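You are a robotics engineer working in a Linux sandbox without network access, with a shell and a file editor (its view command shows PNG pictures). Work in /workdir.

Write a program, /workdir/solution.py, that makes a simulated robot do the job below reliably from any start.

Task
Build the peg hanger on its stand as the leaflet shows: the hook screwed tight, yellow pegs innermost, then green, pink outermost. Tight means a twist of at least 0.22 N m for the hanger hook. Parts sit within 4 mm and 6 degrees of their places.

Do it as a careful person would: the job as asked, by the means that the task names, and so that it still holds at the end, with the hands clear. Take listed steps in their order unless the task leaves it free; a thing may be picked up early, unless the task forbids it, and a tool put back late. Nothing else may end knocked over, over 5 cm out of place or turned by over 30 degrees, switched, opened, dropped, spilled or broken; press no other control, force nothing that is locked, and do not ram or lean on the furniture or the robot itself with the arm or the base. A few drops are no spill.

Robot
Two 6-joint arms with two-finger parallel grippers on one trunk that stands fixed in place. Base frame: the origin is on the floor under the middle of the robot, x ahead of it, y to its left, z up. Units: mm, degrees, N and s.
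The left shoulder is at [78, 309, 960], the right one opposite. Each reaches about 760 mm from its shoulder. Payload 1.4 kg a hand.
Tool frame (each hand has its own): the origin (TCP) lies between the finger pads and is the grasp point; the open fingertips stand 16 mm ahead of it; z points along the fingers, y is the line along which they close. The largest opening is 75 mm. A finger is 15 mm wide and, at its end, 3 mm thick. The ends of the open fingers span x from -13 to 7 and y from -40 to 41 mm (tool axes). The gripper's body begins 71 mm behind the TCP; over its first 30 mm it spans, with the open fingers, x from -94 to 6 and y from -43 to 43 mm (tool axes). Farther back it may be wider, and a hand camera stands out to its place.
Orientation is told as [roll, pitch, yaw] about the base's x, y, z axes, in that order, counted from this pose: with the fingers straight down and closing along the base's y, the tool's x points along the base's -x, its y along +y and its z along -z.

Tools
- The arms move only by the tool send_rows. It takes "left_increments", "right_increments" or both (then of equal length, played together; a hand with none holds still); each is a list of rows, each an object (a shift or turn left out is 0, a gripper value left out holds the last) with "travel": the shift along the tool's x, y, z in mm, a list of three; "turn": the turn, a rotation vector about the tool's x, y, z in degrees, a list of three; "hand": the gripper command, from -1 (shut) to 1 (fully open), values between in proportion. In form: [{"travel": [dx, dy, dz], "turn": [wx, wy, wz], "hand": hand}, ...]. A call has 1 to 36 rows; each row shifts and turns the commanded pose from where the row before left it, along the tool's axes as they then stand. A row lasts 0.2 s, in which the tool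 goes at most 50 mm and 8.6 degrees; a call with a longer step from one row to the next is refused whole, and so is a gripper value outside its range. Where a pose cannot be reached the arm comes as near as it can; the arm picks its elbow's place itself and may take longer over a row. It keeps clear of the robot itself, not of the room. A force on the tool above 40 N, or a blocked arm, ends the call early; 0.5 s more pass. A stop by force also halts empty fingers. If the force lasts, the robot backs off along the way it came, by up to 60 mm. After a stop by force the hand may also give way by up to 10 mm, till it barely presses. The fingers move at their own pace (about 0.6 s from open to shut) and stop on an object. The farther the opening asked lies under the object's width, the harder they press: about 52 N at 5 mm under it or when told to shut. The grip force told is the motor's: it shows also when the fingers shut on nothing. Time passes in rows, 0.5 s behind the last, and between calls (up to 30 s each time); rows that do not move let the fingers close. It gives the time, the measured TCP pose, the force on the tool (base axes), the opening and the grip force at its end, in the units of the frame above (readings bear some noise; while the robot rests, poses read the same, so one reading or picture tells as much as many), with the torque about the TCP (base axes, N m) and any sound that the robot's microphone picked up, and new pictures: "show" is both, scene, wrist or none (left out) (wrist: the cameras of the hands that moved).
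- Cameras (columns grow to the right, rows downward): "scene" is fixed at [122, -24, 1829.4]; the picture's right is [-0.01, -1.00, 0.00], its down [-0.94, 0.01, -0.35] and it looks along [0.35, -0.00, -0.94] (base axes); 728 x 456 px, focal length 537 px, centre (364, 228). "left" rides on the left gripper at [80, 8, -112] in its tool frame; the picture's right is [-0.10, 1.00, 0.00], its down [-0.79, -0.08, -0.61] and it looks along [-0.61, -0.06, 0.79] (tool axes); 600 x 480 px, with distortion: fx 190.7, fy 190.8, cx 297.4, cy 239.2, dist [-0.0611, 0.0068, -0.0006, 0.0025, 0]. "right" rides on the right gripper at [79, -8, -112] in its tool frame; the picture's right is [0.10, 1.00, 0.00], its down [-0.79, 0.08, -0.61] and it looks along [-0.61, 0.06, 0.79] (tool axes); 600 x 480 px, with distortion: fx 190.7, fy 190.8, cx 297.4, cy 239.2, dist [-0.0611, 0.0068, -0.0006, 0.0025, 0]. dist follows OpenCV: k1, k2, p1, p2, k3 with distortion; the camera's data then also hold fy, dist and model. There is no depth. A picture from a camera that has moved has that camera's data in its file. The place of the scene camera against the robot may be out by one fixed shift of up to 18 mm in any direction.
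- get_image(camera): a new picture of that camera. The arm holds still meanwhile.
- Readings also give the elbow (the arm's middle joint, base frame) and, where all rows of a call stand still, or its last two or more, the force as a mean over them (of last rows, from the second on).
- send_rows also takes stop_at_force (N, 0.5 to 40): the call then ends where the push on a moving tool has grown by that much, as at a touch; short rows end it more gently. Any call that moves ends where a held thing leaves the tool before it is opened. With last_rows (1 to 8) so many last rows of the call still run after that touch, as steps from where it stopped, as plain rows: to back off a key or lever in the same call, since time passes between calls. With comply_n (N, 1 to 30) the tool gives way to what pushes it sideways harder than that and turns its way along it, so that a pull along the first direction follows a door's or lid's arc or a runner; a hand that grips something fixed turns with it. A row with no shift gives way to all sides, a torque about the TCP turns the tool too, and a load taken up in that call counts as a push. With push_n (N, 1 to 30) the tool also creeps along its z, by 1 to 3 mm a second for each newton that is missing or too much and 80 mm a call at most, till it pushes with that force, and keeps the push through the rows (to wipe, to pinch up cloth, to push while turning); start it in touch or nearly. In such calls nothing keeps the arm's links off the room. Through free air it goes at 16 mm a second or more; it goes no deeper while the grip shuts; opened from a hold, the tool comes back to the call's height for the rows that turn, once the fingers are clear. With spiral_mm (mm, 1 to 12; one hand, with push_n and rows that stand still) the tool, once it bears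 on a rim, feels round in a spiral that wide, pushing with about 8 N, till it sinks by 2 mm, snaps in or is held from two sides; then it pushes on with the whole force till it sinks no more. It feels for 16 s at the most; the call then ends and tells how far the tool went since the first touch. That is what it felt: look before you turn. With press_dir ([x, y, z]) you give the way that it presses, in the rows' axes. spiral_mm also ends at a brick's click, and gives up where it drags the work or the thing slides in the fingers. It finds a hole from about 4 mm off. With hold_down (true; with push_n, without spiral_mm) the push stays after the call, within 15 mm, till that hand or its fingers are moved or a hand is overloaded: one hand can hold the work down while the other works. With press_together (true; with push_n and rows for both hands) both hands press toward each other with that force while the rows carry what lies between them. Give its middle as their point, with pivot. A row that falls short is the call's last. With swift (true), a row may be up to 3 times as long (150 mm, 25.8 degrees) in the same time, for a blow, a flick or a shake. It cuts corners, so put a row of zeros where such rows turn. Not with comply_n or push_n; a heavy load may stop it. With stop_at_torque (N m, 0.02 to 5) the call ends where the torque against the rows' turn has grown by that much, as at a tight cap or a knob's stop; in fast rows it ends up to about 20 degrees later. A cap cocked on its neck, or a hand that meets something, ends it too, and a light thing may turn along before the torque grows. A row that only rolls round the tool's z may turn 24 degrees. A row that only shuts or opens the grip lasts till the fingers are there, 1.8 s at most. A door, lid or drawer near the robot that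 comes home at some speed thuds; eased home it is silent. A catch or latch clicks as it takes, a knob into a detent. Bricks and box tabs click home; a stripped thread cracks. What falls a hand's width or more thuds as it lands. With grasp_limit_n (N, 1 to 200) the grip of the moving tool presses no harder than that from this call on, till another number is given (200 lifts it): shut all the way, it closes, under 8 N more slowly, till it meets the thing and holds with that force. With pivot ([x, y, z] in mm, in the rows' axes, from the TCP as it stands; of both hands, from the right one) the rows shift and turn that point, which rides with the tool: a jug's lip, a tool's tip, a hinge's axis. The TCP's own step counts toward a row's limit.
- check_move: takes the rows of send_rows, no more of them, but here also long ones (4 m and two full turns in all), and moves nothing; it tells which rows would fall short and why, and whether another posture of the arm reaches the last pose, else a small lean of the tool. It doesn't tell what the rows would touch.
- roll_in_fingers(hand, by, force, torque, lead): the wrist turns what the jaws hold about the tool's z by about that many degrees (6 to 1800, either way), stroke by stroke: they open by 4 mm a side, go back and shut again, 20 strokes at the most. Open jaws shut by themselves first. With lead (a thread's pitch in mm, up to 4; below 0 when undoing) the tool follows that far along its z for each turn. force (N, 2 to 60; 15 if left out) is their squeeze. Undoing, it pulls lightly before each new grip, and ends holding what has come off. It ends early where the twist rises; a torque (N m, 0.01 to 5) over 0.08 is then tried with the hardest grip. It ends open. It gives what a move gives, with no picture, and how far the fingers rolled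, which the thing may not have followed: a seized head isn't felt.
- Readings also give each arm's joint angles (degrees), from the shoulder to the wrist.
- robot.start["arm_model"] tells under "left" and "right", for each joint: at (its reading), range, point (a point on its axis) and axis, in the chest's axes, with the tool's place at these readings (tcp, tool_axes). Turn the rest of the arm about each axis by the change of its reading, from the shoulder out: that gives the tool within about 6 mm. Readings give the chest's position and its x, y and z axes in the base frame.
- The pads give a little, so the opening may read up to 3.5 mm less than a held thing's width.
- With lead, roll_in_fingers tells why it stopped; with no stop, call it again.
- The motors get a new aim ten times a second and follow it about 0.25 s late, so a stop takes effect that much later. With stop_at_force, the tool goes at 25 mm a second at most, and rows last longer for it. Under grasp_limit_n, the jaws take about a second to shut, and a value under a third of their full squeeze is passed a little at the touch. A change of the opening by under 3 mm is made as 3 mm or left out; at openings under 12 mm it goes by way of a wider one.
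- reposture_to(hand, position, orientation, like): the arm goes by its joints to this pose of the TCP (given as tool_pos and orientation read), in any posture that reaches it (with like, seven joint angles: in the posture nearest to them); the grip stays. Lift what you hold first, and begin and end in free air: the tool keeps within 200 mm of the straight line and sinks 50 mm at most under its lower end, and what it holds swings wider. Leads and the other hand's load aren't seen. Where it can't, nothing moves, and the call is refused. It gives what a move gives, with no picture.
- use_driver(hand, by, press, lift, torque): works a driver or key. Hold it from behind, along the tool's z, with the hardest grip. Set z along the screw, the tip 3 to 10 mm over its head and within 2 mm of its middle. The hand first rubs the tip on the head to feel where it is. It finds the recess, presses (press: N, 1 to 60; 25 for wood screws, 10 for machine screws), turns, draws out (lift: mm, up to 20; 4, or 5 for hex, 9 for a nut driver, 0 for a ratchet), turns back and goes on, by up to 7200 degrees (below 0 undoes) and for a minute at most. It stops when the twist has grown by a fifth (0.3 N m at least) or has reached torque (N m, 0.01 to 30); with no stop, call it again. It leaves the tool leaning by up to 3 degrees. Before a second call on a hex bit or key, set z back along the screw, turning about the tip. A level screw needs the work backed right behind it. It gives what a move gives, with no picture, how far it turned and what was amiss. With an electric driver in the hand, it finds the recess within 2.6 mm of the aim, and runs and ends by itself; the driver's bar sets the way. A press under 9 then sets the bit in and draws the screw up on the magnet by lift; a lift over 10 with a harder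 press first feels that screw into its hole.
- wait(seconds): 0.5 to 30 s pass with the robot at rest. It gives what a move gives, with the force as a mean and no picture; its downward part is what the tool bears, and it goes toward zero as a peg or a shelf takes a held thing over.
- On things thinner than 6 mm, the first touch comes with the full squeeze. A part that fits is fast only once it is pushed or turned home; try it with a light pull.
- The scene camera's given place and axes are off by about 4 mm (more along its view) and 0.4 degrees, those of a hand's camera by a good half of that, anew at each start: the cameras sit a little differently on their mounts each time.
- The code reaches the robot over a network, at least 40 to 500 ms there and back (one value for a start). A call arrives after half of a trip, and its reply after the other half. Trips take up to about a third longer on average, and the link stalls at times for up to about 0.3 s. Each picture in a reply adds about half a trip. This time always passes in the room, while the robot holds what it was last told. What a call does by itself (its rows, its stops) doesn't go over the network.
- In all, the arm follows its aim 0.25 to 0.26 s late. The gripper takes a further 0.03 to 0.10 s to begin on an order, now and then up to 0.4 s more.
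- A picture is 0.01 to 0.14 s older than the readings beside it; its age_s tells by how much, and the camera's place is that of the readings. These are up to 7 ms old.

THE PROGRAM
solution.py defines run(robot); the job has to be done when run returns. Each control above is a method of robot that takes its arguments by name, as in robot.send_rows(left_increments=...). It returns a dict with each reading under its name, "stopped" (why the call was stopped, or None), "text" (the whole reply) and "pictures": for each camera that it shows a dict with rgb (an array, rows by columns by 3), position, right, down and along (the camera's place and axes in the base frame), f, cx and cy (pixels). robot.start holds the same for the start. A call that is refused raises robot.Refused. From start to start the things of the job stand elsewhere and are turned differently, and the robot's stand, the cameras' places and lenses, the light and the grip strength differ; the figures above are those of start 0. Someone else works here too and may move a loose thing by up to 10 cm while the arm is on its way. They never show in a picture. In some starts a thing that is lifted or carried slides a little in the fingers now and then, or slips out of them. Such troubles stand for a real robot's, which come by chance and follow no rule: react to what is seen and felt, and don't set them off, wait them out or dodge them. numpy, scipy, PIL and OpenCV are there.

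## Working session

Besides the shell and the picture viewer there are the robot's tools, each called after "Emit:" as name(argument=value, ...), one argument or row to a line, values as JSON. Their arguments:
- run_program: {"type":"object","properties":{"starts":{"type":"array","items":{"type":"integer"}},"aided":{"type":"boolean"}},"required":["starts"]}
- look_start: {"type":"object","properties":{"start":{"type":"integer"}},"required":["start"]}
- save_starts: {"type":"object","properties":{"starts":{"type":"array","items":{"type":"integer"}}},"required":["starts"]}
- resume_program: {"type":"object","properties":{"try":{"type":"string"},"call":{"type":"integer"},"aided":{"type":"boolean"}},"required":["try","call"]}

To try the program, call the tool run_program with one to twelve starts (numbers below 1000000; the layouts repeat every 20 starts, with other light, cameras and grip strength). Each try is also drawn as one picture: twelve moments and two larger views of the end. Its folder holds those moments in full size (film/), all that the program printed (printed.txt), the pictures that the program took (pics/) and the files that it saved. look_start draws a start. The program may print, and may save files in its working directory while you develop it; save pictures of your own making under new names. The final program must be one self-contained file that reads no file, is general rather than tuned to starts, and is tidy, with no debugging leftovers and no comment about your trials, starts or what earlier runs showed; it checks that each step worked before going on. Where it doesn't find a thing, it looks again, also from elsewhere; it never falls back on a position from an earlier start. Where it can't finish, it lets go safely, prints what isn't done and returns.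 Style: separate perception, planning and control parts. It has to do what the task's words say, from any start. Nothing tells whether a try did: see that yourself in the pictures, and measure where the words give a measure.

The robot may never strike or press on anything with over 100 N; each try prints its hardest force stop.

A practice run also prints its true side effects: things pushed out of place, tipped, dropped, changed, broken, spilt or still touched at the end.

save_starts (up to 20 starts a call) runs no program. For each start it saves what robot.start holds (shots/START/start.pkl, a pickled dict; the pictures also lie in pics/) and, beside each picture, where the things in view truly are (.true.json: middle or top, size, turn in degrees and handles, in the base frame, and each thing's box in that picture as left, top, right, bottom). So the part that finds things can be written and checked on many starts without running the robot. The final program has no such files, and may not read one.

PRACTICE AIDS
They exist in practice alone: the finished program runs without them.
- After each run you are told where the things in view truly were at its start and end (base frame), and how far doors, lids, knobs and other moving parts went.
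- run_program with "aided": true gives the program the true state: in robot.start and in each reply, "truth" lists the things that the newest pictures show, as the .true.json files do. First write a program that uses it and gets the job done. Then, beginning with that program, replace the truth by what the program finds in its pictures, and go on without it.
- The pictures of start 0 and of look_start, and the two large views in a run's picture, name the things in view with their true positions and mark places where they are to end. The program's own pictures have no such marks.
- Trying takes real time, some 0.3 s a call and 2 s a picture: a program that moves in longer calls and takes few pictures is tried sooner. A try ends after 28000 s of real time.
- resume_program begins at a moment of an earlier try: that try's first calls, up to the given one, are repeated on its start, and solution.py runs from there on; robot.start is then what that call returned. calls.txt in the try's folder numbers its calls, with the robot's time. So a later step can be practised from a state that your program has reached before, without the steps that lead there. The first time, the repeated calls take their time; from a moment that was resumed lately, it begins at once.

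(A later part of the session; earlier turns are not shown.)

View /workdir/v/a.png

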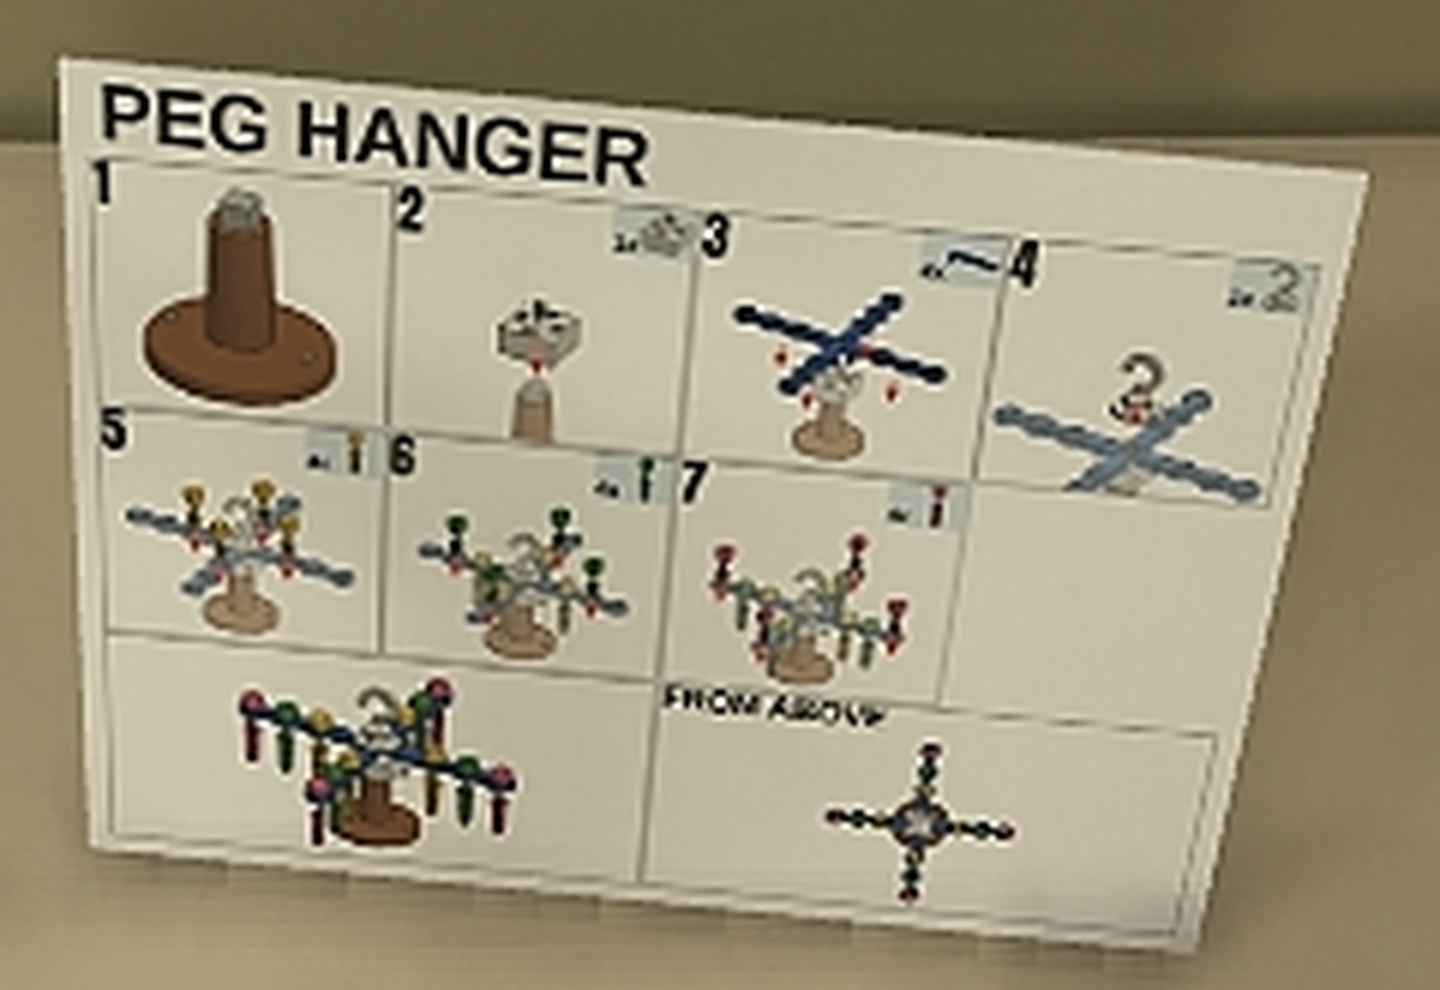

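View /workdir/v/b.png

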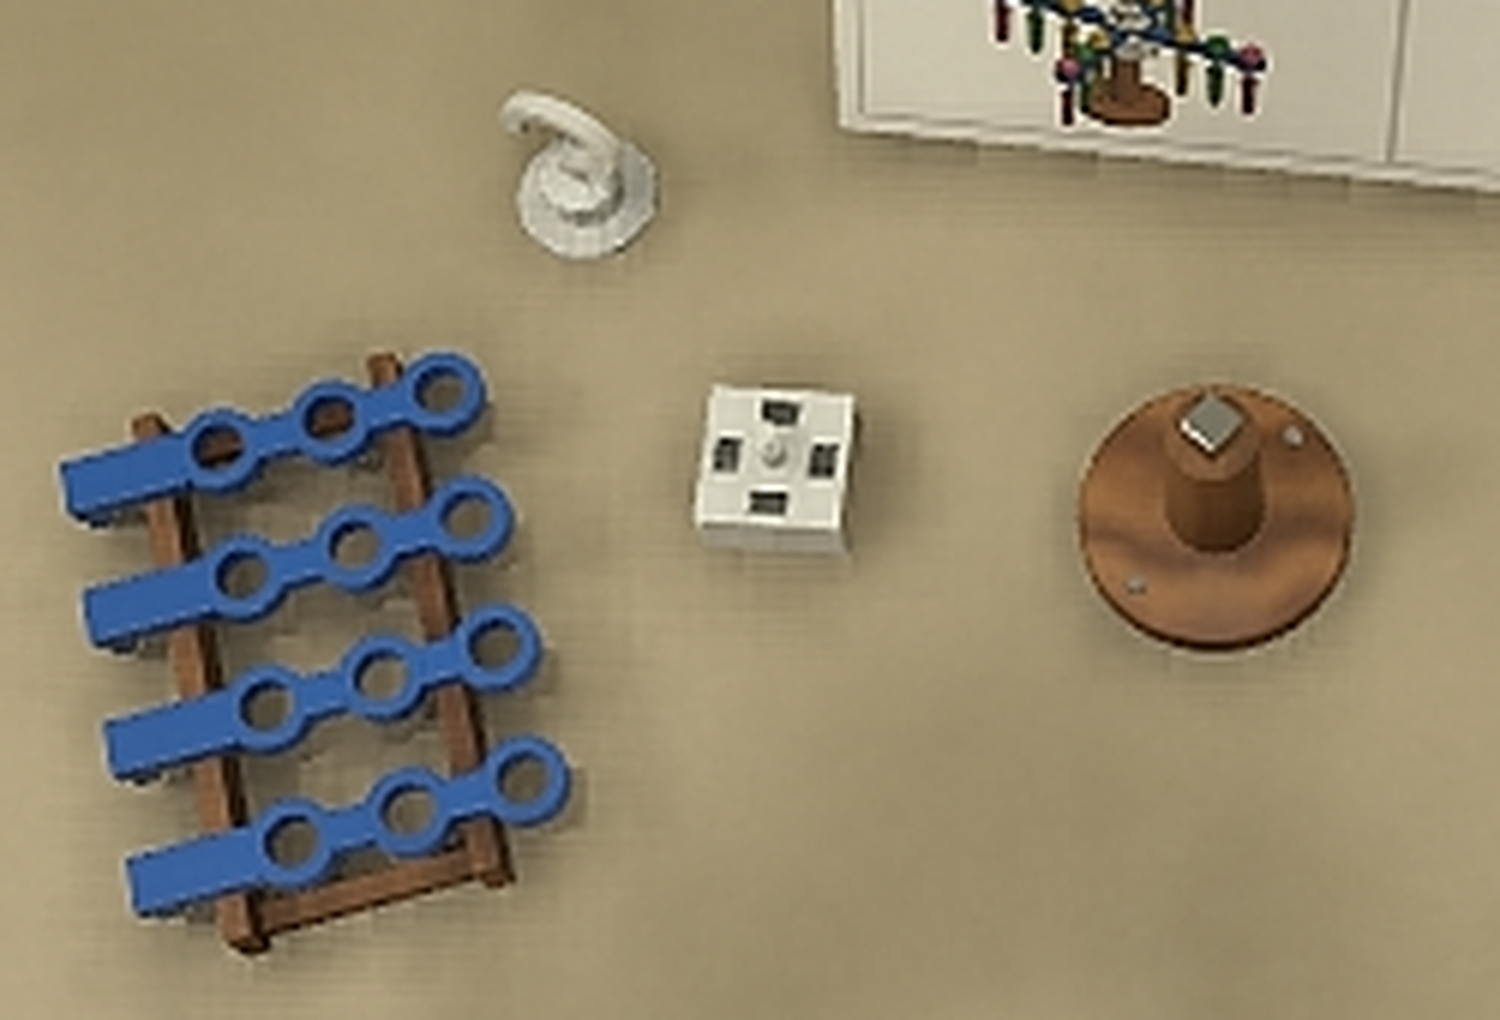

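View /workdir/v/m0.png

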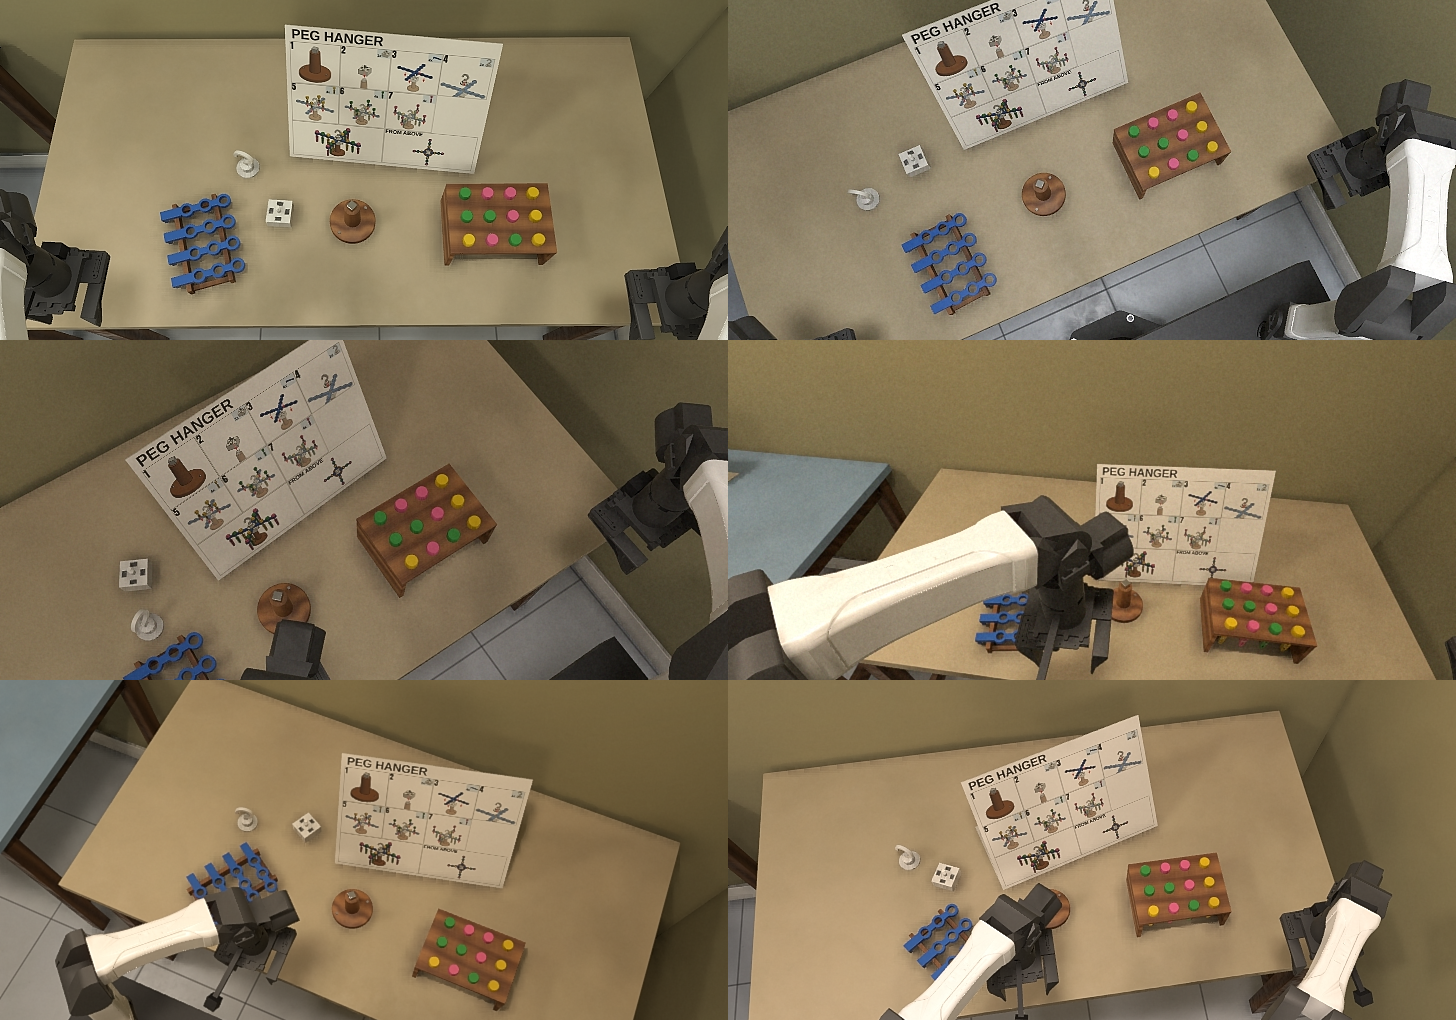

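View /workdir/v/m1.png

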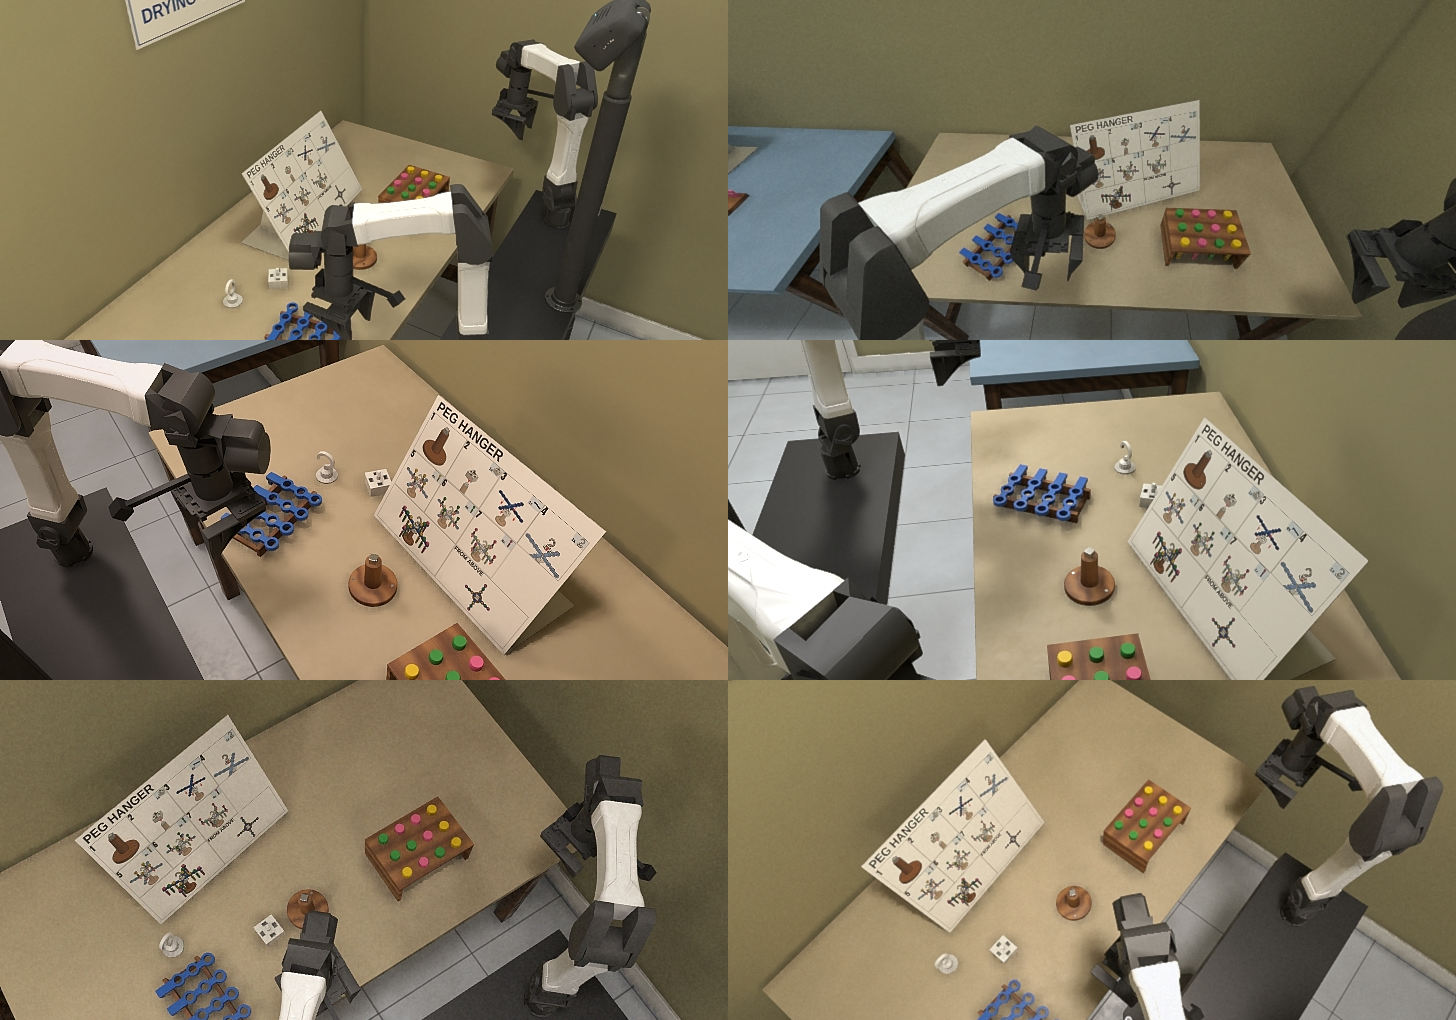

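View /workdir/v/m2.png

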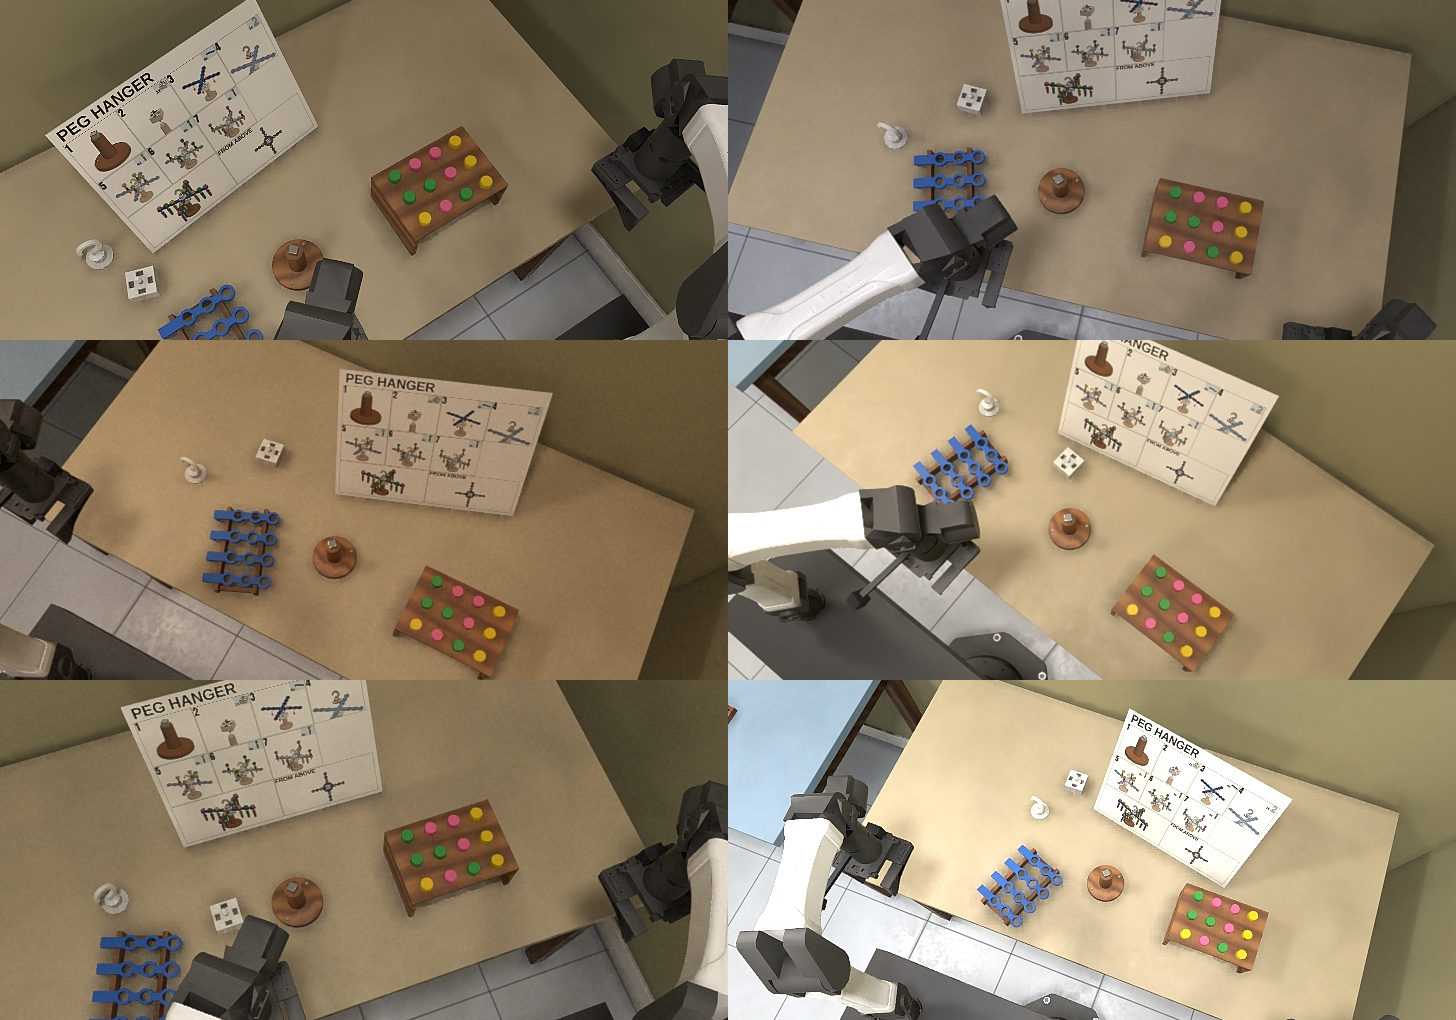

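```bash
cd /workdir; python3 -c "
import json,pickle,numpy as np
for s in range(20):
    d=pickle.load(open(f'shots/{s}/start.pkl','rb'))
    T={}
    for c in ['scene','left','right']:
        for t in json.load(open(f'shots/{s}/pics/000_{c}.true.json'))['things']:
            T[(t['name'],tuple(t['centre']))]=t
    print('==',s,'L',d['left_tool_pos'],d['left_orientation'],'R',d['right_tool_pos'],d['right_orientation'],'chest',d['chest position'],'cam',d['pictures']['scene']['position'],d['pictures']['scene']['f'],d['pictures']['scene']['rgb'].shape,d['pictures']['left']['f'],d['pictures']['left']['rgb'].shape)
    names=sorted(set(k[0] for k in T))
    for n in names:
        L=[t for k,t in T.items() if k[0]==n]
        print('   ',n,len(L),np.mean([t['centre'] for t in L],0).round(),L[0]['size'],[t['yaw'] for t in L][:4],L[0]['foot_top_z'], [k for k in L[0] if k not in ('name','centre','size','yaw','tilt','foot_top_z','box')])
"
```

```text
== 0 L [280.5, 436.7, 996.4] [1.1, 0.7, 0.3] R [241.5, -486.7, 998.1] [-0.3, -0.2, -0.3] chest [-0.0, -0.1, 960.1] cam [ 122.   -24.  1829.4] 536.8 (456, 728, 3) 190.7 (480, 600, 3)
    hanger arm 4 [486. 315. 761.] [150.0, 30.0, 30.0] [-74.0, -74.0, -74.0, -74.0] [746.0, 776.0] []
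    hanger hub 1 [551. 158. 765.] [52.0, 52.0, 51.0] [-94.0] [740.0, 791.0] []
    hanging peg 11 [ 510. -298.  797.] [24.0, 24.0, 92.0] [-90.0, -90.0, -90.0, -90.0] [751.0, 843.0] []
== 1 L [281.2, 439.8, 998.8] [0.7, 0.7, 0.2] R [243.6, -487.6, 998.1] [-0.7, -0.3, -0.2] chest [0.0, -0.0, 960.1] cam [ 239.2   12.4 1876.2] 514.4 (456, 728, 3) 190.7 (480, 600, 3)
    hanger arm 4 [471. 248. 761.] [150.0, 30.0, 30.0] [-86.0, -86.0, -86.0, -86.0] [746.0, 776.0] []
    hanger hub 1 [725. 240. 765.] [52.0, 52.0, 51.0] [-89.0] [740.0, 791.0] []
    hanging peg 11 [ 510. -298.  797.] [24.0, 24.0, 92.0] [-90.0, -90.0, -90.0, -90.0] [751.0, 843.0] []
== 2 L [267.6, 66.1, 1000.0] [-0.2, -1.0, -0.2] R [239.9, -490.0, 997.6] [-0.5, -0.2, -0.2] chest [-0.1, -0.1, 959.8] cam [ 219.8   34.1 1806.3] 585.9 (456, 728, 3) 190.7 (480, 600, 3)
    hanger arm 4 [490. 226. 761.] [150.0, 30.0, 30.0] [-90.0, -90.0, -90.0, -90.0] [746.0, 776.0] []
    hanger hub 1 [744. 202. 765.] [52.0, 52.0, 51.0] [-117.0] [740.0, 791.0] []
    hanging peg 11 [ 510. -298.  797.] [24.0, 24.0, 92.0] [-90.0, -90.0, -90.0, -90.0] [751.0, 843.0] []
== 3 L [256.5, 91.4, 1000.1] [1.2, 0.4, -0.4] R [240.3, -490.4, 1003.4] [-1.4, 0.4, -0.4] chest [-0.1, 0.1, 959.9] cam [  42.9   11.9 1487.8] 352.3 (456, 728, 3) 190.7 (480, 600, 3)
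    hanger arm 4 [469. 262. 761.] [150.0, 30.0, 30.0] [-81.0, -81.0, -81.0, -81.0] [746.0, 776.0] []
    hanger hub 1 [666. 200. 765.] [52.0, 52.0, 51.0] [-71.0] [740.0, 791.0] []
    hanging peg 11 [ 510. -298.  797.] [24.0, 24.0, 92.0] [-90.0, -90.0, -90.0, -90.0] [751.0, 843.0] []
== 4 L [256.7, 89.3, 999.6] [-0.5, 0.1, -0.3] R [238.4, -490.4, 999.1] [-0.9, 0.1, -0.5] chest [0.2, 0.1, 959.9] cam [  62.9 -234.3 2166.5] 626.4 (456, 728, 3) 190.7 (480, 600, 3)
    hanger arm 4 [473. 292. 761.] [150.0, 30.0, 30.0] [-123.0, -123.0, -123.0, -123.0] [746.0, 776.0] []
    hanger hub 1 [689. 192. 765.] [52.0, 52.0, 51.0] [-118.0] [740.0, 791.0] []
    hanging peg 11 [ 510. -298.  797.] [24.0, 24.0, 92.0] [-90.0, -90.0, -90.0, -90.0] [751.0, 843.0] []
== 5 L [269.7, 47.6, 1001.4] [-1.3, -0.6, -0.3] R [240.8, -488.0, 1002.6] [-1.1, 0.5, -0.3] chest [0.0, -0.0, 960.0] cam [ -19.   -18.4 2136.1] 626.4 (456, 728, 3) 190.7 (480, 600, 3)
    hanger arm 4 [458. 230. 761.] [150.0, 30.0, 30.0] [-54.0, -54.0, -54.0, -54.0] [746.0, 776.0] []
    hanger hub 1 [651. 237. 765.] [52.0, 52.0, 51.0] [-115.0] [740.0, 791.0] []
    hanging peg 11 [ 510. -298.  797.] [24.0, 24.0, 92.0] [-90.0, -90.0, -90.0, -90.0] [751.0, 843.0] []
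== 6 L [279.9, 438.9, 996.3] [0.1, -0.1, 0.3] R [241.4, -481.9, 1020.9] [-0.8, 0.0, -0.3] chest [0.0, -0.1, 959.9] cam [-183.2 1199.5 1943.9] 626.4 (456, 728, 3) 190.7 (480, 600, 3)
    hanger arm 4 [487. 336. 761.] [150.0, 30.0, 30.0] [-80.0, -80.0, -80.0, -80.0] [746.0, 776.0] []
    hanger hub 1 [682. 204. 765.] [52.0, 52.0, 51.0] [-54.0] [740.0, 791.0] []
    hanging peg 11 [ 510. -298.  797.] [24.0, 24.0, 92.0] [-90.0, -90.0, -90.0, -90.0] [751.0, 843.0] []
== 7 L [265.7, 77.5, 997.4] [-0.2, -0.9, -0.2] R [240.6, -489.0, 1020.6] [-0.4, -0.1, -0.2] chest [0.1, -0.0, 959.9] cam [  39.9    3.8 1483.2] 284.6 (456, 728, 3) 190.7 (480, 600, 3)
    hanger arm 4 [474. 300. 761.] [150.0, 30.0, 30.0] [-118.0, -118.0, -118.0, -118.0] [746.0, 776.0] []
    hanger hub 1 [668. 192. 765.] [52.0, 52.0, 51.0] [-52.0] [740.0, 791.0] []
    hanging peg 11 [ 510. -298.  797.] [24.0, 24.0, 92.0] [-90.0, -90.0, -90.0, -90.0] [751.0, 843.0] []
== 8 L [260.3, 84.5, 1000.2] [-0.5, -0.5, -0.3] R [243.2, -486.6, 1002.9] [-1.0, 0.2, -0.3] chest [0.0, 0.1, 960.0] cam [ 169.5 -523.9 1688.6] 563.9 (456, 728, 3) 190.7 (480, 600, 3)
    hanger arm 4 [448. 270. 761.] [150.0, 30.0, 30.0] [-67.0, -67.0, -67.0, -67.0] [746.0, 776.0] []
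    hanger hub 1 [698. 226. 765.] [52.0, 52.0, 51.0] [-108.0] [740.0, 791.0] []
    hanging peg 11 [ 510. -298.  797.] [24.0, 24.0, 92.0] [-90.0, -90.0, -90.0, -90.0] [751.0, 843.0] []
== 9 L [279.7, 435.2, 997.1] [0.8, 0.6, 0.3] R [242.4, -487.1, 999.6] [-0.5, -0.5, -0.2] chest [-0.0, 0.1, 960.1] cam [ 413.9 -750.5 1568.1] 577.6 (456, 728, 3) 190.7 (480, 600, 3)
    hanger arm 4 [468. 274. 761.] [150.0, 30.0, 30.0] [-117.0, -117.0, -117.0, -117.0] [746.0, 776.0] []
    hanger hub 1 [718. 238. 765.] [52.0, 52.0, 51.0] [-112.0] [740.0, 791.0] []
    hanging peg 11 [ 510. -298.  797.] [24.0, 24.0, 92.0] [-90.0, -90.0, -90.0, -90.0] [751.0, 843.0] []
== 10 L [262.7, 82.2, 999.8] [0.0, -0.8, -0.4] R [234.5, -492.6, 1020.7] [-1.2, 0.6, -0.5] chest [0.1, -0.1, 960.0] cam [  85.9  123.9 2177.3] 626.4 (456, 728, 3) 190.7 (480, 600, 3)
    hanger arm 4 [468. 312. 761.] [150.0, 30.0, 30.0] [-85.0, -85.0, -85.0, -85.0] [746.0, 776.0] []
    hanger hub 1 [536. 104. 765.] [52.0, 52.0, 51.0] [-84.0] [740.0, 791.0] []
    hanging peg 11 [ 510. -298.  797.] [24.0, 24.0, 92.0] [-90.0, -90.0, -90.0, -90.0] [751.0, 843.0] []
== 11 L [253.4, 99.8, 1025.4] [-0.9, -0.2, -0.2] R [243.5, -483.4, 997.3] [-0.5, 0.3, -0.2] chest [-0.0, 0.1, 959.9] cam [ 286.8  234.9 1839.1] 413.3 (456, 728, 3) 190.7 (480, 600, 3)
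    hanger arm 4 [436. 338. 761.] [150.0, 30.0, 30.0] [-93.0, -93.0, -93.0, -93.0] [746.0, 776.0] []
    hanger hub 1 [596. 220. 765.] [52.0, 52.0, 51.0] [-91.0] [740.0, 791.0] []
    hanging peg 11 [ 510. -298.  797.] [24.0, 24.0, 92.0] [-90.0, -90.0, -90.0, -90.0] [751.0, 843.0] []
== 12 L [269.0, 62.4, 1000.2] [-0.1, -1.2, -0.2] R [241.2, -487.6, 997.7] [-0.2, -0.3, -0.1] chest [0.0, 0.0, 960.1] cam [ 193.1   78.5 1823.3] 592.1 (456, 728, 3) 190.7 (480, 600, 3)
    hanger arm 4 [472. 197. 761.] [150.0, 30.0, 30.0] [-88.0, -88.0, -88.0, -88.0] [746.0, 776.0] []
    hanger hub 1 [653. 266. 765.] [52.0, 52.0, 51.0] [-107.0] [740.0, 791.0] []
    hanging peg 11 [ 510. -298.  797.] [24.0, 24.0, 92.0] [-90.0, -90.0, -90.0, -90.0] [751.0, 843.0] []
== 13 L [264.8, 66.8, 1001.0] [-1.5, -0.5, -0.3] R [239.9, -488.5, 995.4] [-0.9, 0.6, -0.1] chest [0.0, 0.1, 959.9] cam [ 264.2 -142.2 1864.5] 545.3 (456, 728, 3) 190.7 (480, 600, 3)
    hanger arm 4 [472. 224. 761.] [150.0, 30.0, 30.0] [-74.0, -74.0, -74.0, -74.0] [746.0, 776.0] []
    hanger hub 1 [691. 239. 765.] [52.0, 52.0, 51.0] [-93.0] [740.0, 791.0] []
    hanging peg 11 [ 510. -298.  797.] [24.0, 24.0, 92.0] [-90.0, -90.0, -90.0, -90.0] [751.0, 843.0] []
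== 14 L [279.8, 435.4, 996.7] [0.9, 0.7, 0.1] R [241.8, -487.6, 997.6] [-0.3, -0.1, -0.3] chest [0.1, -0.1, 960.0] cam [ 232.3 -232.5 1852.6] 518.8 (456, 728, 3) 190.7 (480, 600, 3)
    hanger arm 4 [454. 189. 761.] [150.0, 30.0, 30.0] [-67.0, -67.0, -67.0, -67.0] [746.0, 776.0] []
    hanger hub 1 [695. 260. 765.] [52.0, 52.0, 51.0] [-82.0] [740.0, 791.0] []
    hanging peg 11 [ 510. -298.  797.] [24.0, 24.0, 92.0] [-90.0, -90.0, -90.0, -90.0] [751.0, 843.0] []
== 15 L [257.9, 87.8, 999.9] [-0.9, -0.3, -0.3] R [238.1, -496.6, 998.6] [-0.2, -0.4, -0.3] chest [-0.0, 0.1, 960.0] cam [ 315.  -233.1 1865. ] 498.8 (456, 728, 3) 190.7 (480, 600, 3)
    hanger arm 4 [489. 290. 761.] [150.0, 30.0, 30.0] [-103.0, -103.0, -103.0, -103.0] [746.0, 776.0] []
    hanger hub 1 [660. 101. 765.] [52.0, 52.0, 51.0] [-94.0] [740.0, 791.0] []
    hanging peg 11 [ 510. -298.  797.] [24.0, 24.0, 92.0] [-90.0, -90.0, -90.0, -90.0] [751.0, 843.0] []
== 16 L [258.8, 94.2, 999.4] [-0.3, -0.7, -0.2] R [239.3, -489.5, 998.1] [0.0, -0.5, -0.1] chest [0.1, -0.2, 960.0] cam [1.6300e+02 7.0000e-01 1.8425e+03] 597.0 (456, 728, 3) 190.7 (480, 600, 3)
    hanger arm 4 [475. 323. 761.] [150.0, 30.0, 30.0] [-110.0, -110.0, -110.0, -110.0] [746.0, 776.0] []
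    hanger hub 1 [549. 135. 765.] [52.0, 52.0, 51.0] [-90.0] [740.0, 791.0] []
    hanging peg 11 [ 510. -298.  797.] [24.0, 24.0, 92.0] [-90.0, -90.0, -90.0, -90.0] [751.0, 843.0] []
== 17 L [284.4, 429.2, 997.1] [0.8, 0.8, 0.2] R [233.1, -492.6, 1002.2] [-0.8, 0.6, -0.2] chest [-0.1, -0.0, 960.1] cam [ 208.7  -92.7 1868.9] 439.6 (456, 728, 3) 190.7 (480, 600, 3)
    hanger arm 4 [442. 204. 761.] [150.0, 30.0, 30.0] [-111.0, -111.0, -111.0, -111.0] [746.0, 776.0] []
    hanger hub 1 [782. 181. 765.] [52.0, 52.0, 51.0] [-89.0] [740.0, 791.0] []
    hanging peg 11 [ 510. -298.  797.] [24.0, 24.0, 92.0] [-90.0, -90.0, -90.0, -90.0] [751.0, 843.0] []
== 18 L [261.5, 78.2, 999.3] [0.9, 0.1, -0.3] R [242.1, -491.0, 998.7] [-0.4, 0.3, -0.1] chest [-0.0, 0.1, 960.1] cam [ 161.5   61.3 1817.5] 578.7 (456, 728, 3) 190.7 (480, 600, 3)
    hanger arm 4 [464. 263. 761.] [150.0, 30.0, 30.0] [-108.0, -108.0, -108.0, -108.0] [746.0, 776.0] []
    hanger hub 1 [626. 252. 765.] [52.0, 52.0, 51.0] [-76.0] [740.0, 791.0] []
    hanging peg 11 [ 510. -298.  797.] [24.0, 24.0, 92.0] [-90.0, -90.0, -90.0, -90.0] [751.0, 843.0] []
== 19 L [269.1, 58.5, 1000.6] [-0.2, -1.0, -0.4] R [238.4, -487.1, 1000.1] [-1.2, -0.1, -0.3] chest [0.1, -0.0, 960.1] cam [  42.5 -113.6 2140.3] 626.4 (456, 728, 3) 190.7 (480, 600, 3)
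    hanger arm 4 [467. 236. 761.] [150.0, 30.0, 30.0] [-51.0, -51.0, -51.0, -51.0] [746.0, 776.0] []
    hanger hub 1 [692. 205. 765.] [52.0, 52.0, 51.0] [-109.0] [740.0, 791.0] []
    hanging peg 11 [ 510. -298.  797.] [24.0, 24.0, 92.0] [-90.0, -90.0, -90.0, -90.0] [751.0, 843.0] []
```

Emit:
look_start(
  start=9,
)

```text
time: 0.0
left_tool_pos: [279.7, 435.2, 997.1]
left_orientation: [0.8, 0.6, 0.3]
left_ft_force: [0.4, -0.9, 0.0]
left_torque: [0.02, -0.03, -0.01]
left_gripper_width: 74.9
left_grasp_force: 0.1
left_joint angles: [-26.7, 5.6, 0.0, 95.0, 79.7, 91.0, -26.3]
left_elbow: [100.8, 320.0, 1223.0]
right_tool_pos: [242.4, -487.1, 999.6]
right_orientation: [-0.5, -0.5, -0.2]
right_ft_force: [0.1, 0.1, 0.8]
right_torque: [0.0, 0.02, 0.01]
right_gripper_width: 74.9
right_grasp_force: 0.0
right_joint angles: [-39.6, 4.2, 0.0, 95.7, 79.4, 90.1, -39.3]
right_elbow: [90.0, -325.1, 1222.8]
chest position: [-0.0, 0.1, 960.1]
chest axes: [[1.0, 0.0, 0.0], [0.0, 1.0, 0.0], [0.0, 0.0, 1.0]]
pictures: runs/002_start9/pics/000_scene.png, runs/002_start9/pics/000_right.png, runs/002_start9/pics/000_left.png
```

```bash
cd /workdir; mkdir -p dev; cat > dev/kin.py <<'E'
import numpy as np
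from scipy.spatial.transform import Rotation as Rot
R0=np.diag([-1.,1.,-1.])
def rv(v): return Rot.from_rotvec(np.radians(v)).as_matrix()
def logr(R): return np.degrees(Rot.from_matrix(R).as_rotvec())
def rpy2R(o): return Rot.from_euler('xyz',o,degrees=True).as_matrix()@R0
def R2rpy(R): return Rot.from_matrix(R@R0).as_euler('xyz',degrees=True)
def T(R,p):
    M=np.eye(4);M[:3,:3]=R;M[:3,3]=p;return M
def inv(M): return T(M[:3,:3].T,-M[:3,:3].T@M[:3,3])
def tilted(az,tilt,roll=0):
    return rv([0,0,az])@rv([0,-tilt,0])@R0@rv([0,0,roll])
def rod(a,t):
    K=np.array([[0,-a[2],a[1]],[a[2],0,-a[0]],[-a[1],a[0],0]])
    return np.eye(3)+np.sin(t)*K+(1-np.cos(t))*K@K
class Arm:
    def __init__(s,start,side):
        m=start['arm_model'][side]; I=[0,1,3,4,5,6]; s.I=I
        c=np.array(start['chest position'])
        s.at=np.array(m['at'])[I]; s.rng=np.array(m['range'])[I]
        s.pt=np.array(m['point'])[I]+c; ax=np.array(m['axis'])[I]; s.ax=ax/np.linalg.norm(ax,axis=1)[:,None]
        u,_,vt=np.linalg.svd(np.array(m['tool_axes']).T)
        s.T0=T(u@vt,np.array(m['tcp'])+c)
    def chain(s,q):
        M=np.eye(4);P=[];A=[]
        for i in range(6):
            P.append(M[:3,:3]@s.pt[i]+M[:3,3]);A.append(M[:3,:3]@s.ax[i])
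            R=rod(s.ax[i],np.radians(q[i]-s.at[i]));M=M@T(R,s.pt[i]-R@s.pt[i])
        return M@s.T0,np.array(P),np.array(A)
    def fk(s,q): return s.chain(q)[0]
    def ik(s,G,q=None,margin=0,n=60):
        q=np.array(s.at if q is None else q,float)
        for _ in range(n):
            M,P,A=s.chain(q)
            e=np.r_[G[:3,3]-M[:3,3],200*np.radians(logr(G[:3,:3]@M[:3,:3].T))]
            if np.linalg.norm(e)<.02:break
            J=np.vstack([np.cross(A,M[:3,3]-P).T,200*A.T])
            d=np.degrees(np.linalg.solve(J.T@J+25*np.eye(6),J.T@e))
            d*=min(1,20/np.abs(d).max())
            lo=s.rng[:,0]+margin;lo[2]=max(lo[2],16+margin)
            q=np.clip(q+d,lo,s.rng[:,1]-margin)
        return q,np.linalg.norm(e)
E
cat > dev/reach.py <<'E'
import sys,pickle;sys.path.insert(0,'dev')
from kin import *
st=pickle.load(open('shots/0/start.pkl','rb'))
A={s:Arm(st,s) for s in('left','right')}
def tab(side,p,roll=0):
    print(side,p,'roll',roll)
    for az in range(-150,181,15):
        ok=[t for t in range(0,91,5) if A[side].ik(T(tilted(az,t,roll),p),margin=2)[1]<.5]
        if ok: print('  az',az,ok[0],'-',ok[-1])
tab('left',[525,0,850]);tab('left',[525,0,900]);tab('left',[570,-45,870]);tab('left',[480,-45,870]);tab('right',[630,105,890]);tab('right',[460,-300,835])
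E
python3 dev/reach.py
```

```text
left [525, 0, 850] roll 0
  az -105 45 - 85
  az -90 30 - 90
  az -75 25 - 90
  az -60 20 - 90
  az -45 20 - 90
  az -30 20 - 90
  az -15 20 - 90
  az 0 25 - 90
  az 15 25 - 90
  az 30 30 - 90
left [525, 0, 900] roll 0
  az -105 60 - 85
  az -90 35 - 90
  az -75 30 - 90
  az -60 25 - 90
  az -45 25 - 90
  az -30 25 - 90
  az -15 25 - 90
  az 0 25 - 90
  az 15 30 - 90
  az 30 40 - 90
left [570, -45, 870] roll 0
  az -90 55 - 90
  az -75 45 - 90
  az -60 40 - 90
  az -45 35 - 90
  az -30 35 - 90
  az -15 40 - 90
  az 0 40 - 90
  az 15 50 - 90
  az 30 70 - 90
left [480, -45, 870] roll 0
  az -105 30 - 90
  az -90 25 - 90
  az -75 20 - 90
  az -60 20 - 90
  az -45 20 - 90
  az -30 20 - 90
  az -15 20 - 90
  az 0 20 - 90
  az 15 25 - 90
  az 30 35 - 85
right [630, 105, 890] roll 0
  az -15 90 - 90
  az 0 70 - 90
  az 15 60 - 90
  az 30 60 - 90
  az 45 60 - 90
  az 60 65 - 90
  az 75 75 - 90
right [460, -300, 835] roll 0
  az -120 0 - 0
  az -105 0 - 30
  az -90 0 - 55
  az -75 0 - 75
  az -60 0 - 85
  az -45 0 - 85
  az -30 0 - 80
  az -15 0 - 75
  az 0 0 - 75
  az 15 0 - 75
  az 30 0 - 80
  az 45 0 - 85
  az 60 0 - 85
  az 75 0 - 75
  az 90 0 - 55
  az 105 0 - 30
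  az 120 0 - 0
```

```bash
cd /workdir; cat > dev/rob.py <<'E'
import pickle,os,time
from kin import *
class Bot:
    def __init__(s,robot):
        s.r=robot;s.last=robot.start;s.log=[dict(robot.start)]
        st=robot.start if 'arm_model' in robot.start else pickle.load(open('/workdir/shots/0/start.pkl','rb'))
        s.arm={k:Arm(st,k) for k in('left','right')}
        s.cmd={k:s.pose(k) for k in s.arm}
    def pose(s,k): return T(rpy2R(s.last[k+'_orientation']),s.last[k+'_tool_pos'])
    def q(s,k): return np.array(s.last[k+'_joint angles'])[[0,1,3,4,5,6]]
    def rec(s,r,tag=None):
        s.last={**s.last,**r};d=dict(s.last);d['pictures']=r.get('pictures');d['tag']=tag;d['cmd']={k:v.copy() for k,v in s.cmd.items()};s.log.append(d);return r
    def rows(s,A,G,step=40,turn=8):
        n=max(1,int(np.ceil(max(np.linalg.norm(G[:3,3]-A[:3,3])/step,np.linalg.norm(logr(A[:3,:3].T@G[:3,:3]))/turn))))
        w=logr(A[:3,:3].T@G[:3,:3]);out=[];P=A
        for i in range(1,n+1):
            N=T(A[:3,:3]@rv(w*i/n),A[:3,3]+(G[:3,3]-A[:3,3])*i/n);D=inv(P)@N
            out.append(dict(travel=D[:3,3].tolist(),turn=logr(D[:3,:3]).tolist()));P=N
        return out
    def go(s,k,G,step=40,turn=8,hand=None,tag=None,base='cmd',**kw):
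        A=s.cmd[k] if base=='cmd' else s.pose(k)
        rows=s.rows(A,G,step,turn)
        if hand is not None:
            for r in rows:r['hand']=hand
        s.cmd[k]=G.copy()
        while rows:
            r=s.rec(s.r.send_rows(**{k+'_increments':rows[:36]},**kw),tag);rows=rows[36:]
            if r['stopped']:break
        s.show(k,tag);return r
    def show(s,k,tag=''):
        P=s.pose(k);G=s.cmd[k]
        print(tag,k,'t',s.last['time'],'pos',P[:3,3].round(1),'err',(P[:3,3]-G[:3,3]).round(1),logr(P[:3,:3]@G[:3,:3].T).round(1),'F',s.last[k+'_ft_force'],'Tq',s.last[k+'_torque'],'w',s.last[k+'_gripper_width'],s.last[k+'_grasp_force'],'q',s.q(k),s.last['stopped'])
    def pic(s,c,tag=None): return s.rec(s.r.get_image(camera=c),tag)
    def save(s,n='log.pkl'): pickle.dump(s.log,open(n,'wb'))
E
cat > solution.py <<'E'
import sys,os
sys.path.insert(0,'/workdir/dev')
from rob import *
def run(robot):
    print(os.getcwd(),os.cpu_count(),[m for m in dir(robot) if not m.startswith('_')])
    b=Bot(robot)
    def look(k,p,az,tilt,back=60,up=0,tag=''):
        R=tilted(az,tilt);G=T(R,np.array(p,float)-R[:,2]*back+[0,0,up])
        q,e=b.arm[k].ik(G);print('ik',round(e,1))
        r=b.go(k,G,tag=tag,show='wrist');return r
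    r=look('left',[480,300,780],0,10,120,tag='arms')
    print(r['text']);print({k:v for k,v in r.items() if k not in('text','pictures')})
    r=b.go('left',b.cmd['left'],tag='still')
    r=b.go('left',b.cmd['left'],tag='still')
    look('left',[480,300,780],0,10,50,tag='arms')
    look('left',[500,340,780],-60,20,50,tag='arms')
    look('left',[551,158,790],-20,30,120,tag='hub')
    look('left',[551,158,790],-20,30,40,tag='hub')
    look('left',[551,158,790],-20,30,120,tag='hub')
    look('left',[650,235,830],-10,45,70,tag='hook')
    look('left',[650,235,830],-10,45,40,tag='hook')
    look('left',[525,0,850],-30,30,130,tag='stand')
    look('left',[525,0,850],-30,30,30,tag='stand')
    look('left',[525,0,850],-30,50,30,tag='stand')
    look('left',[600,0,950],-30,50,80,tag='leaf')
    look('left',[350,350,1000],0,10,0,tag='home')
    look('right',[510,-300,845],0,10,120,tag='pegs')
    look('right',[510,-300,845],0,10,40,tag='pegs')
    look('right',[440,-300,845],0,40,60,tag='pegs')
    look('right',[525,0,900],30,30,130,tag='stand')
    look('right',[525,0,850],30,30,30,tag='stand')
    look('right',[630,-60,930],20,50,20,tag='leaf')
    look('right',[350,-350,1000],0,10,0,tag='home')
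    r=b.pic('scene');print(r['text'],r.keys())
    b.save()
E
```

```text
(no output)
```

Emit:
run_program(
  starts=[0],
  aided=true,
)

```text
start 0: the program ran to its end; ended at 34 s after 23 calls; force stops 0; side effects: none; picture: runs/003_start0/film.png
truly, at the start (base frame, mm): hanger hub middle [551.0, 158.0, 765.0], turned -94.0 degrees; hanger arm middle [414.0, 295.0, 761.0], turned -74.0 degrees; hanger arm middle [462.0, 308.0, 761.0], turned -74.0 degrees; hanger arm middle [510.0, 322.0, 761.0], turned -74.0 degrees; hanger arm middle [558.0, 336.0, 761.0], turned -74.0 degrees; hanging peg middle [510.0, -369.0, 797.0], turned -90.0 degrees; hanging peg middle [460.0, -231.0, 797.0], turned -90.0 degrees; hanging peg middle [460.0, -369.0, 797.0], turned -90.0 degrees; hanging peg middle [560.0, -369.0, 797.0], turned -90.0 degrees; hanging peg middle [460.0, -323.0, 797.0], turned -90.0 degrees; hanging peg middle [510.0, -277.0, 797.0], turned -90.0 degrees; hanging peg middle [560.0, -231.0, 797.0], turned -90.0 degrees; hanging peg middle [510.0, -231.0, 797.0], turned -90.0 degrees; hanging peg middle [560.0, -277.0, 797.0], turned -90.0 degrees; hanging peg middle [560.0, -323.0, 797.0], turned -90.0 degrees; hanging peg middle [460.0, -277.0, 797.0], turned -90.0 degrees
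truly, at the end (base frame, mm): hanger hub middle [551.0, 158.0, 765.0], turned -94.0 degrees; hanger arm middle [414.0, 295.0, 761.0], turned -74.0 degrees; hanger arm middle [462.0, 308.0, 761.0], turned -74.0 degrees; hanger arm middle [510.0, 322.0, 761.0], turned -74.0 degrees; hanger arm middle [558.0, 336.0, 761.0], turned -74.0 degrees; hanging peg middle [510.0, -369.0, 797.0], turned -90.0 degrees; hanging peg middle [460.0, -231.0, 797.0], turned -90.0 degrees; hanging peg middle [460.0, -369.0, 797.0], turned -90.0 degrees; hanging peg middle [560.0, -369.0, 797.0], turned -90.0 degrees; hanging peg middle [460.0, -323.0, 797.0], turned -90.0 degrees; hanging peg middle [510.0, -277.0, 797.0], turned -90.0 degrees; hanging peg middle [560.0, -231.0, 797.0], turned -90.0 degrees; hanging peg middle [510.0, -231.0, 797.0], turned -90.0 degrees; hanging peg middle [560.0, -277.0, 797.0], turned -90.0 degrees; hanging peg middle [560.0, -323.0, 797.0], turned -90.0 degrees; hanging peg middle [460.0, -277.0, 797.0], turned -90.0 degrees
Tq [0.03, 0.05, -0.02] w 75.0 0.0 q [ 5.2 34.1 91.5  9.7 86.9 -3.8] None
ik 0.0
hook left t 12.7 pos [617.1 241.3 858.4] err [-5.   1.4  0.1] [ 0.5  0.6 -0.1] F [-4.4, 1.2, 0.9] Tq [0.03, 0.04, -0.02] w 75.0 0.0 q [ 5.4 40.6 86.2  8.9 87.  -3.7] None
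ik 0.0
stand left t 14.7 pos [469.   31.3 962.5] err [ 0.3 -1.2 -0.1] [-0.6 -0.1 -0.4] F [-1.7, 1.0, -1.7] Tq [-0.05, -0.03, -0.06] w 75.0 0.2 q [33.5 30.4 72.4 46.8 91.2  2.9] None
ik 0.0
stand left t 15.9 pos [506.    6.  881.1] err [-6.  -1.5  5.1] [-0.2  0.4 -0.3] F [-6.5, 3.9, -0.5] Tq [-0.04, 0.06, -0.07] w 75.0 0.1 q [33.5 44.2 68.2 37.9 91.3  3. ] None
ik 0.0
stand left t 17.1 pos [503.7   9.3 864. ] err [-1.4 -2.2 -5.3] [ 0.1  1.  -0.3] F [0.7, 0.2, 0.1] Tq [-0.02, 0.13, -0.01] w 75.0 0.0 q [ 33.7  32.2 102.2  -3.4  92.4   2.6] None
ik 0.0
leaf left t 18.4 pos [547.3  29.2 998. ] err [ 0.4 -1.4 -3.4] [ 0.2 -0.1  0.3] F [-3.1, 0.9, -1.4] Tq [-0.07, -0.07, 0.07] w 75.0 0.0 q [29.  29.4 75.3 25.3 89.7 -0.6] None
ik 0.0
home left t 21.0 pos [354.2 348.7 998.9] err [ 4.2 -1.3 -1.1] [-0.4 -0.5  0.3] F [3.7, -0.3, -0.1] Tq [0.02, -0.1, 0.06] w 75.0 0.2 q [-9.2  5.8 93.3 70.6 88.  -8.7] None
ik 0.0
pegs right t 23.2 pos [ 487.8 -300.6  966.1] err [-1.4 -0.6  2.9] [ 0.4 -1.   0.2] F [-7.6, 0.0, -3.2] Tq [0.03, -0.06, 0.02] w 75.0 0.0 q [-0.2 36.1 59.2 73.7 89.5 -0.3] None
ik 0.0
pegs right t 24.4 pos [ 503.8 -300.   892.6] err [0.7 0.  8.2] [ 0.4 -1.   0.2] F [3.3, -1.0, 1.4] Tq [0.02, 0.07, 0.01] w 75.0 0.0 q [-0.2 40.1 69.4 59.5 89.5 -0.3] None
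ik 0.0
pegs right t 25.8 pos [ 401.8 -300.5  889.1] err [ 0.4 -0.5 -1.9] [0.2 0.5 0.2] F [3.6, -0.9, 0.2] Tq [0.06, 0.06, 0.05] w 75.0 0.1 q [ -0.3  -4.  136.3   8.2  89.5  -0.2] None
ik 0.0
stand right t 28.0 pos [ 470.1  -34.3 1014.7] err [ 1.4 -1.8  2.1] [ 0.3 -1.  -0.9] F [-6.1, -4.9, -2.4] Tq [0.03, -0.05, -0.01] w 75.0 0.0 q [33.4 31.4 59.1 58.6 92.4  3.6] None
ik 0.0
stand right t 29.4 pos [513.7  -7.7 883.9] err [ 1.7 -0.2  7.9] [ 0.  -0.8 -0.7] F [-0.9, 0.2, 0.9] Tq [-0.08, 0.05, -0.04] w 75.0 0.2 q [33.2 44.6 67.1 37.7 92.3  3.2] None
ik 0.0
leaf right t 30.8 pos [610.7 -63.6 925. ] err [ -4.9   1.6 -17.9] [-0.9  2.4  0.2] F [-1.0, 0.3, -1.4] Tq [0.0, 0.06, -0.05] w 75.0 0.1 q [23.8 43.6 67.3 21.7 92.6  2.4] None
ik 0.0
home right t 33.4 pos [ 352.5 -350.3  996.2] err [ 2.5 -0.3 -3.8] [-0.4  0.2 -0.1] F [3.7, -0.6, 0.0] Tq [-0.05, 0.0, -0.05] w 75.0 0.0 q [-9.1  6.  93.7 70.6 88.8 -9. ] None
taken dict_keys(['stopped', 'text', 'taken', 'truth', 'pictures'])
```

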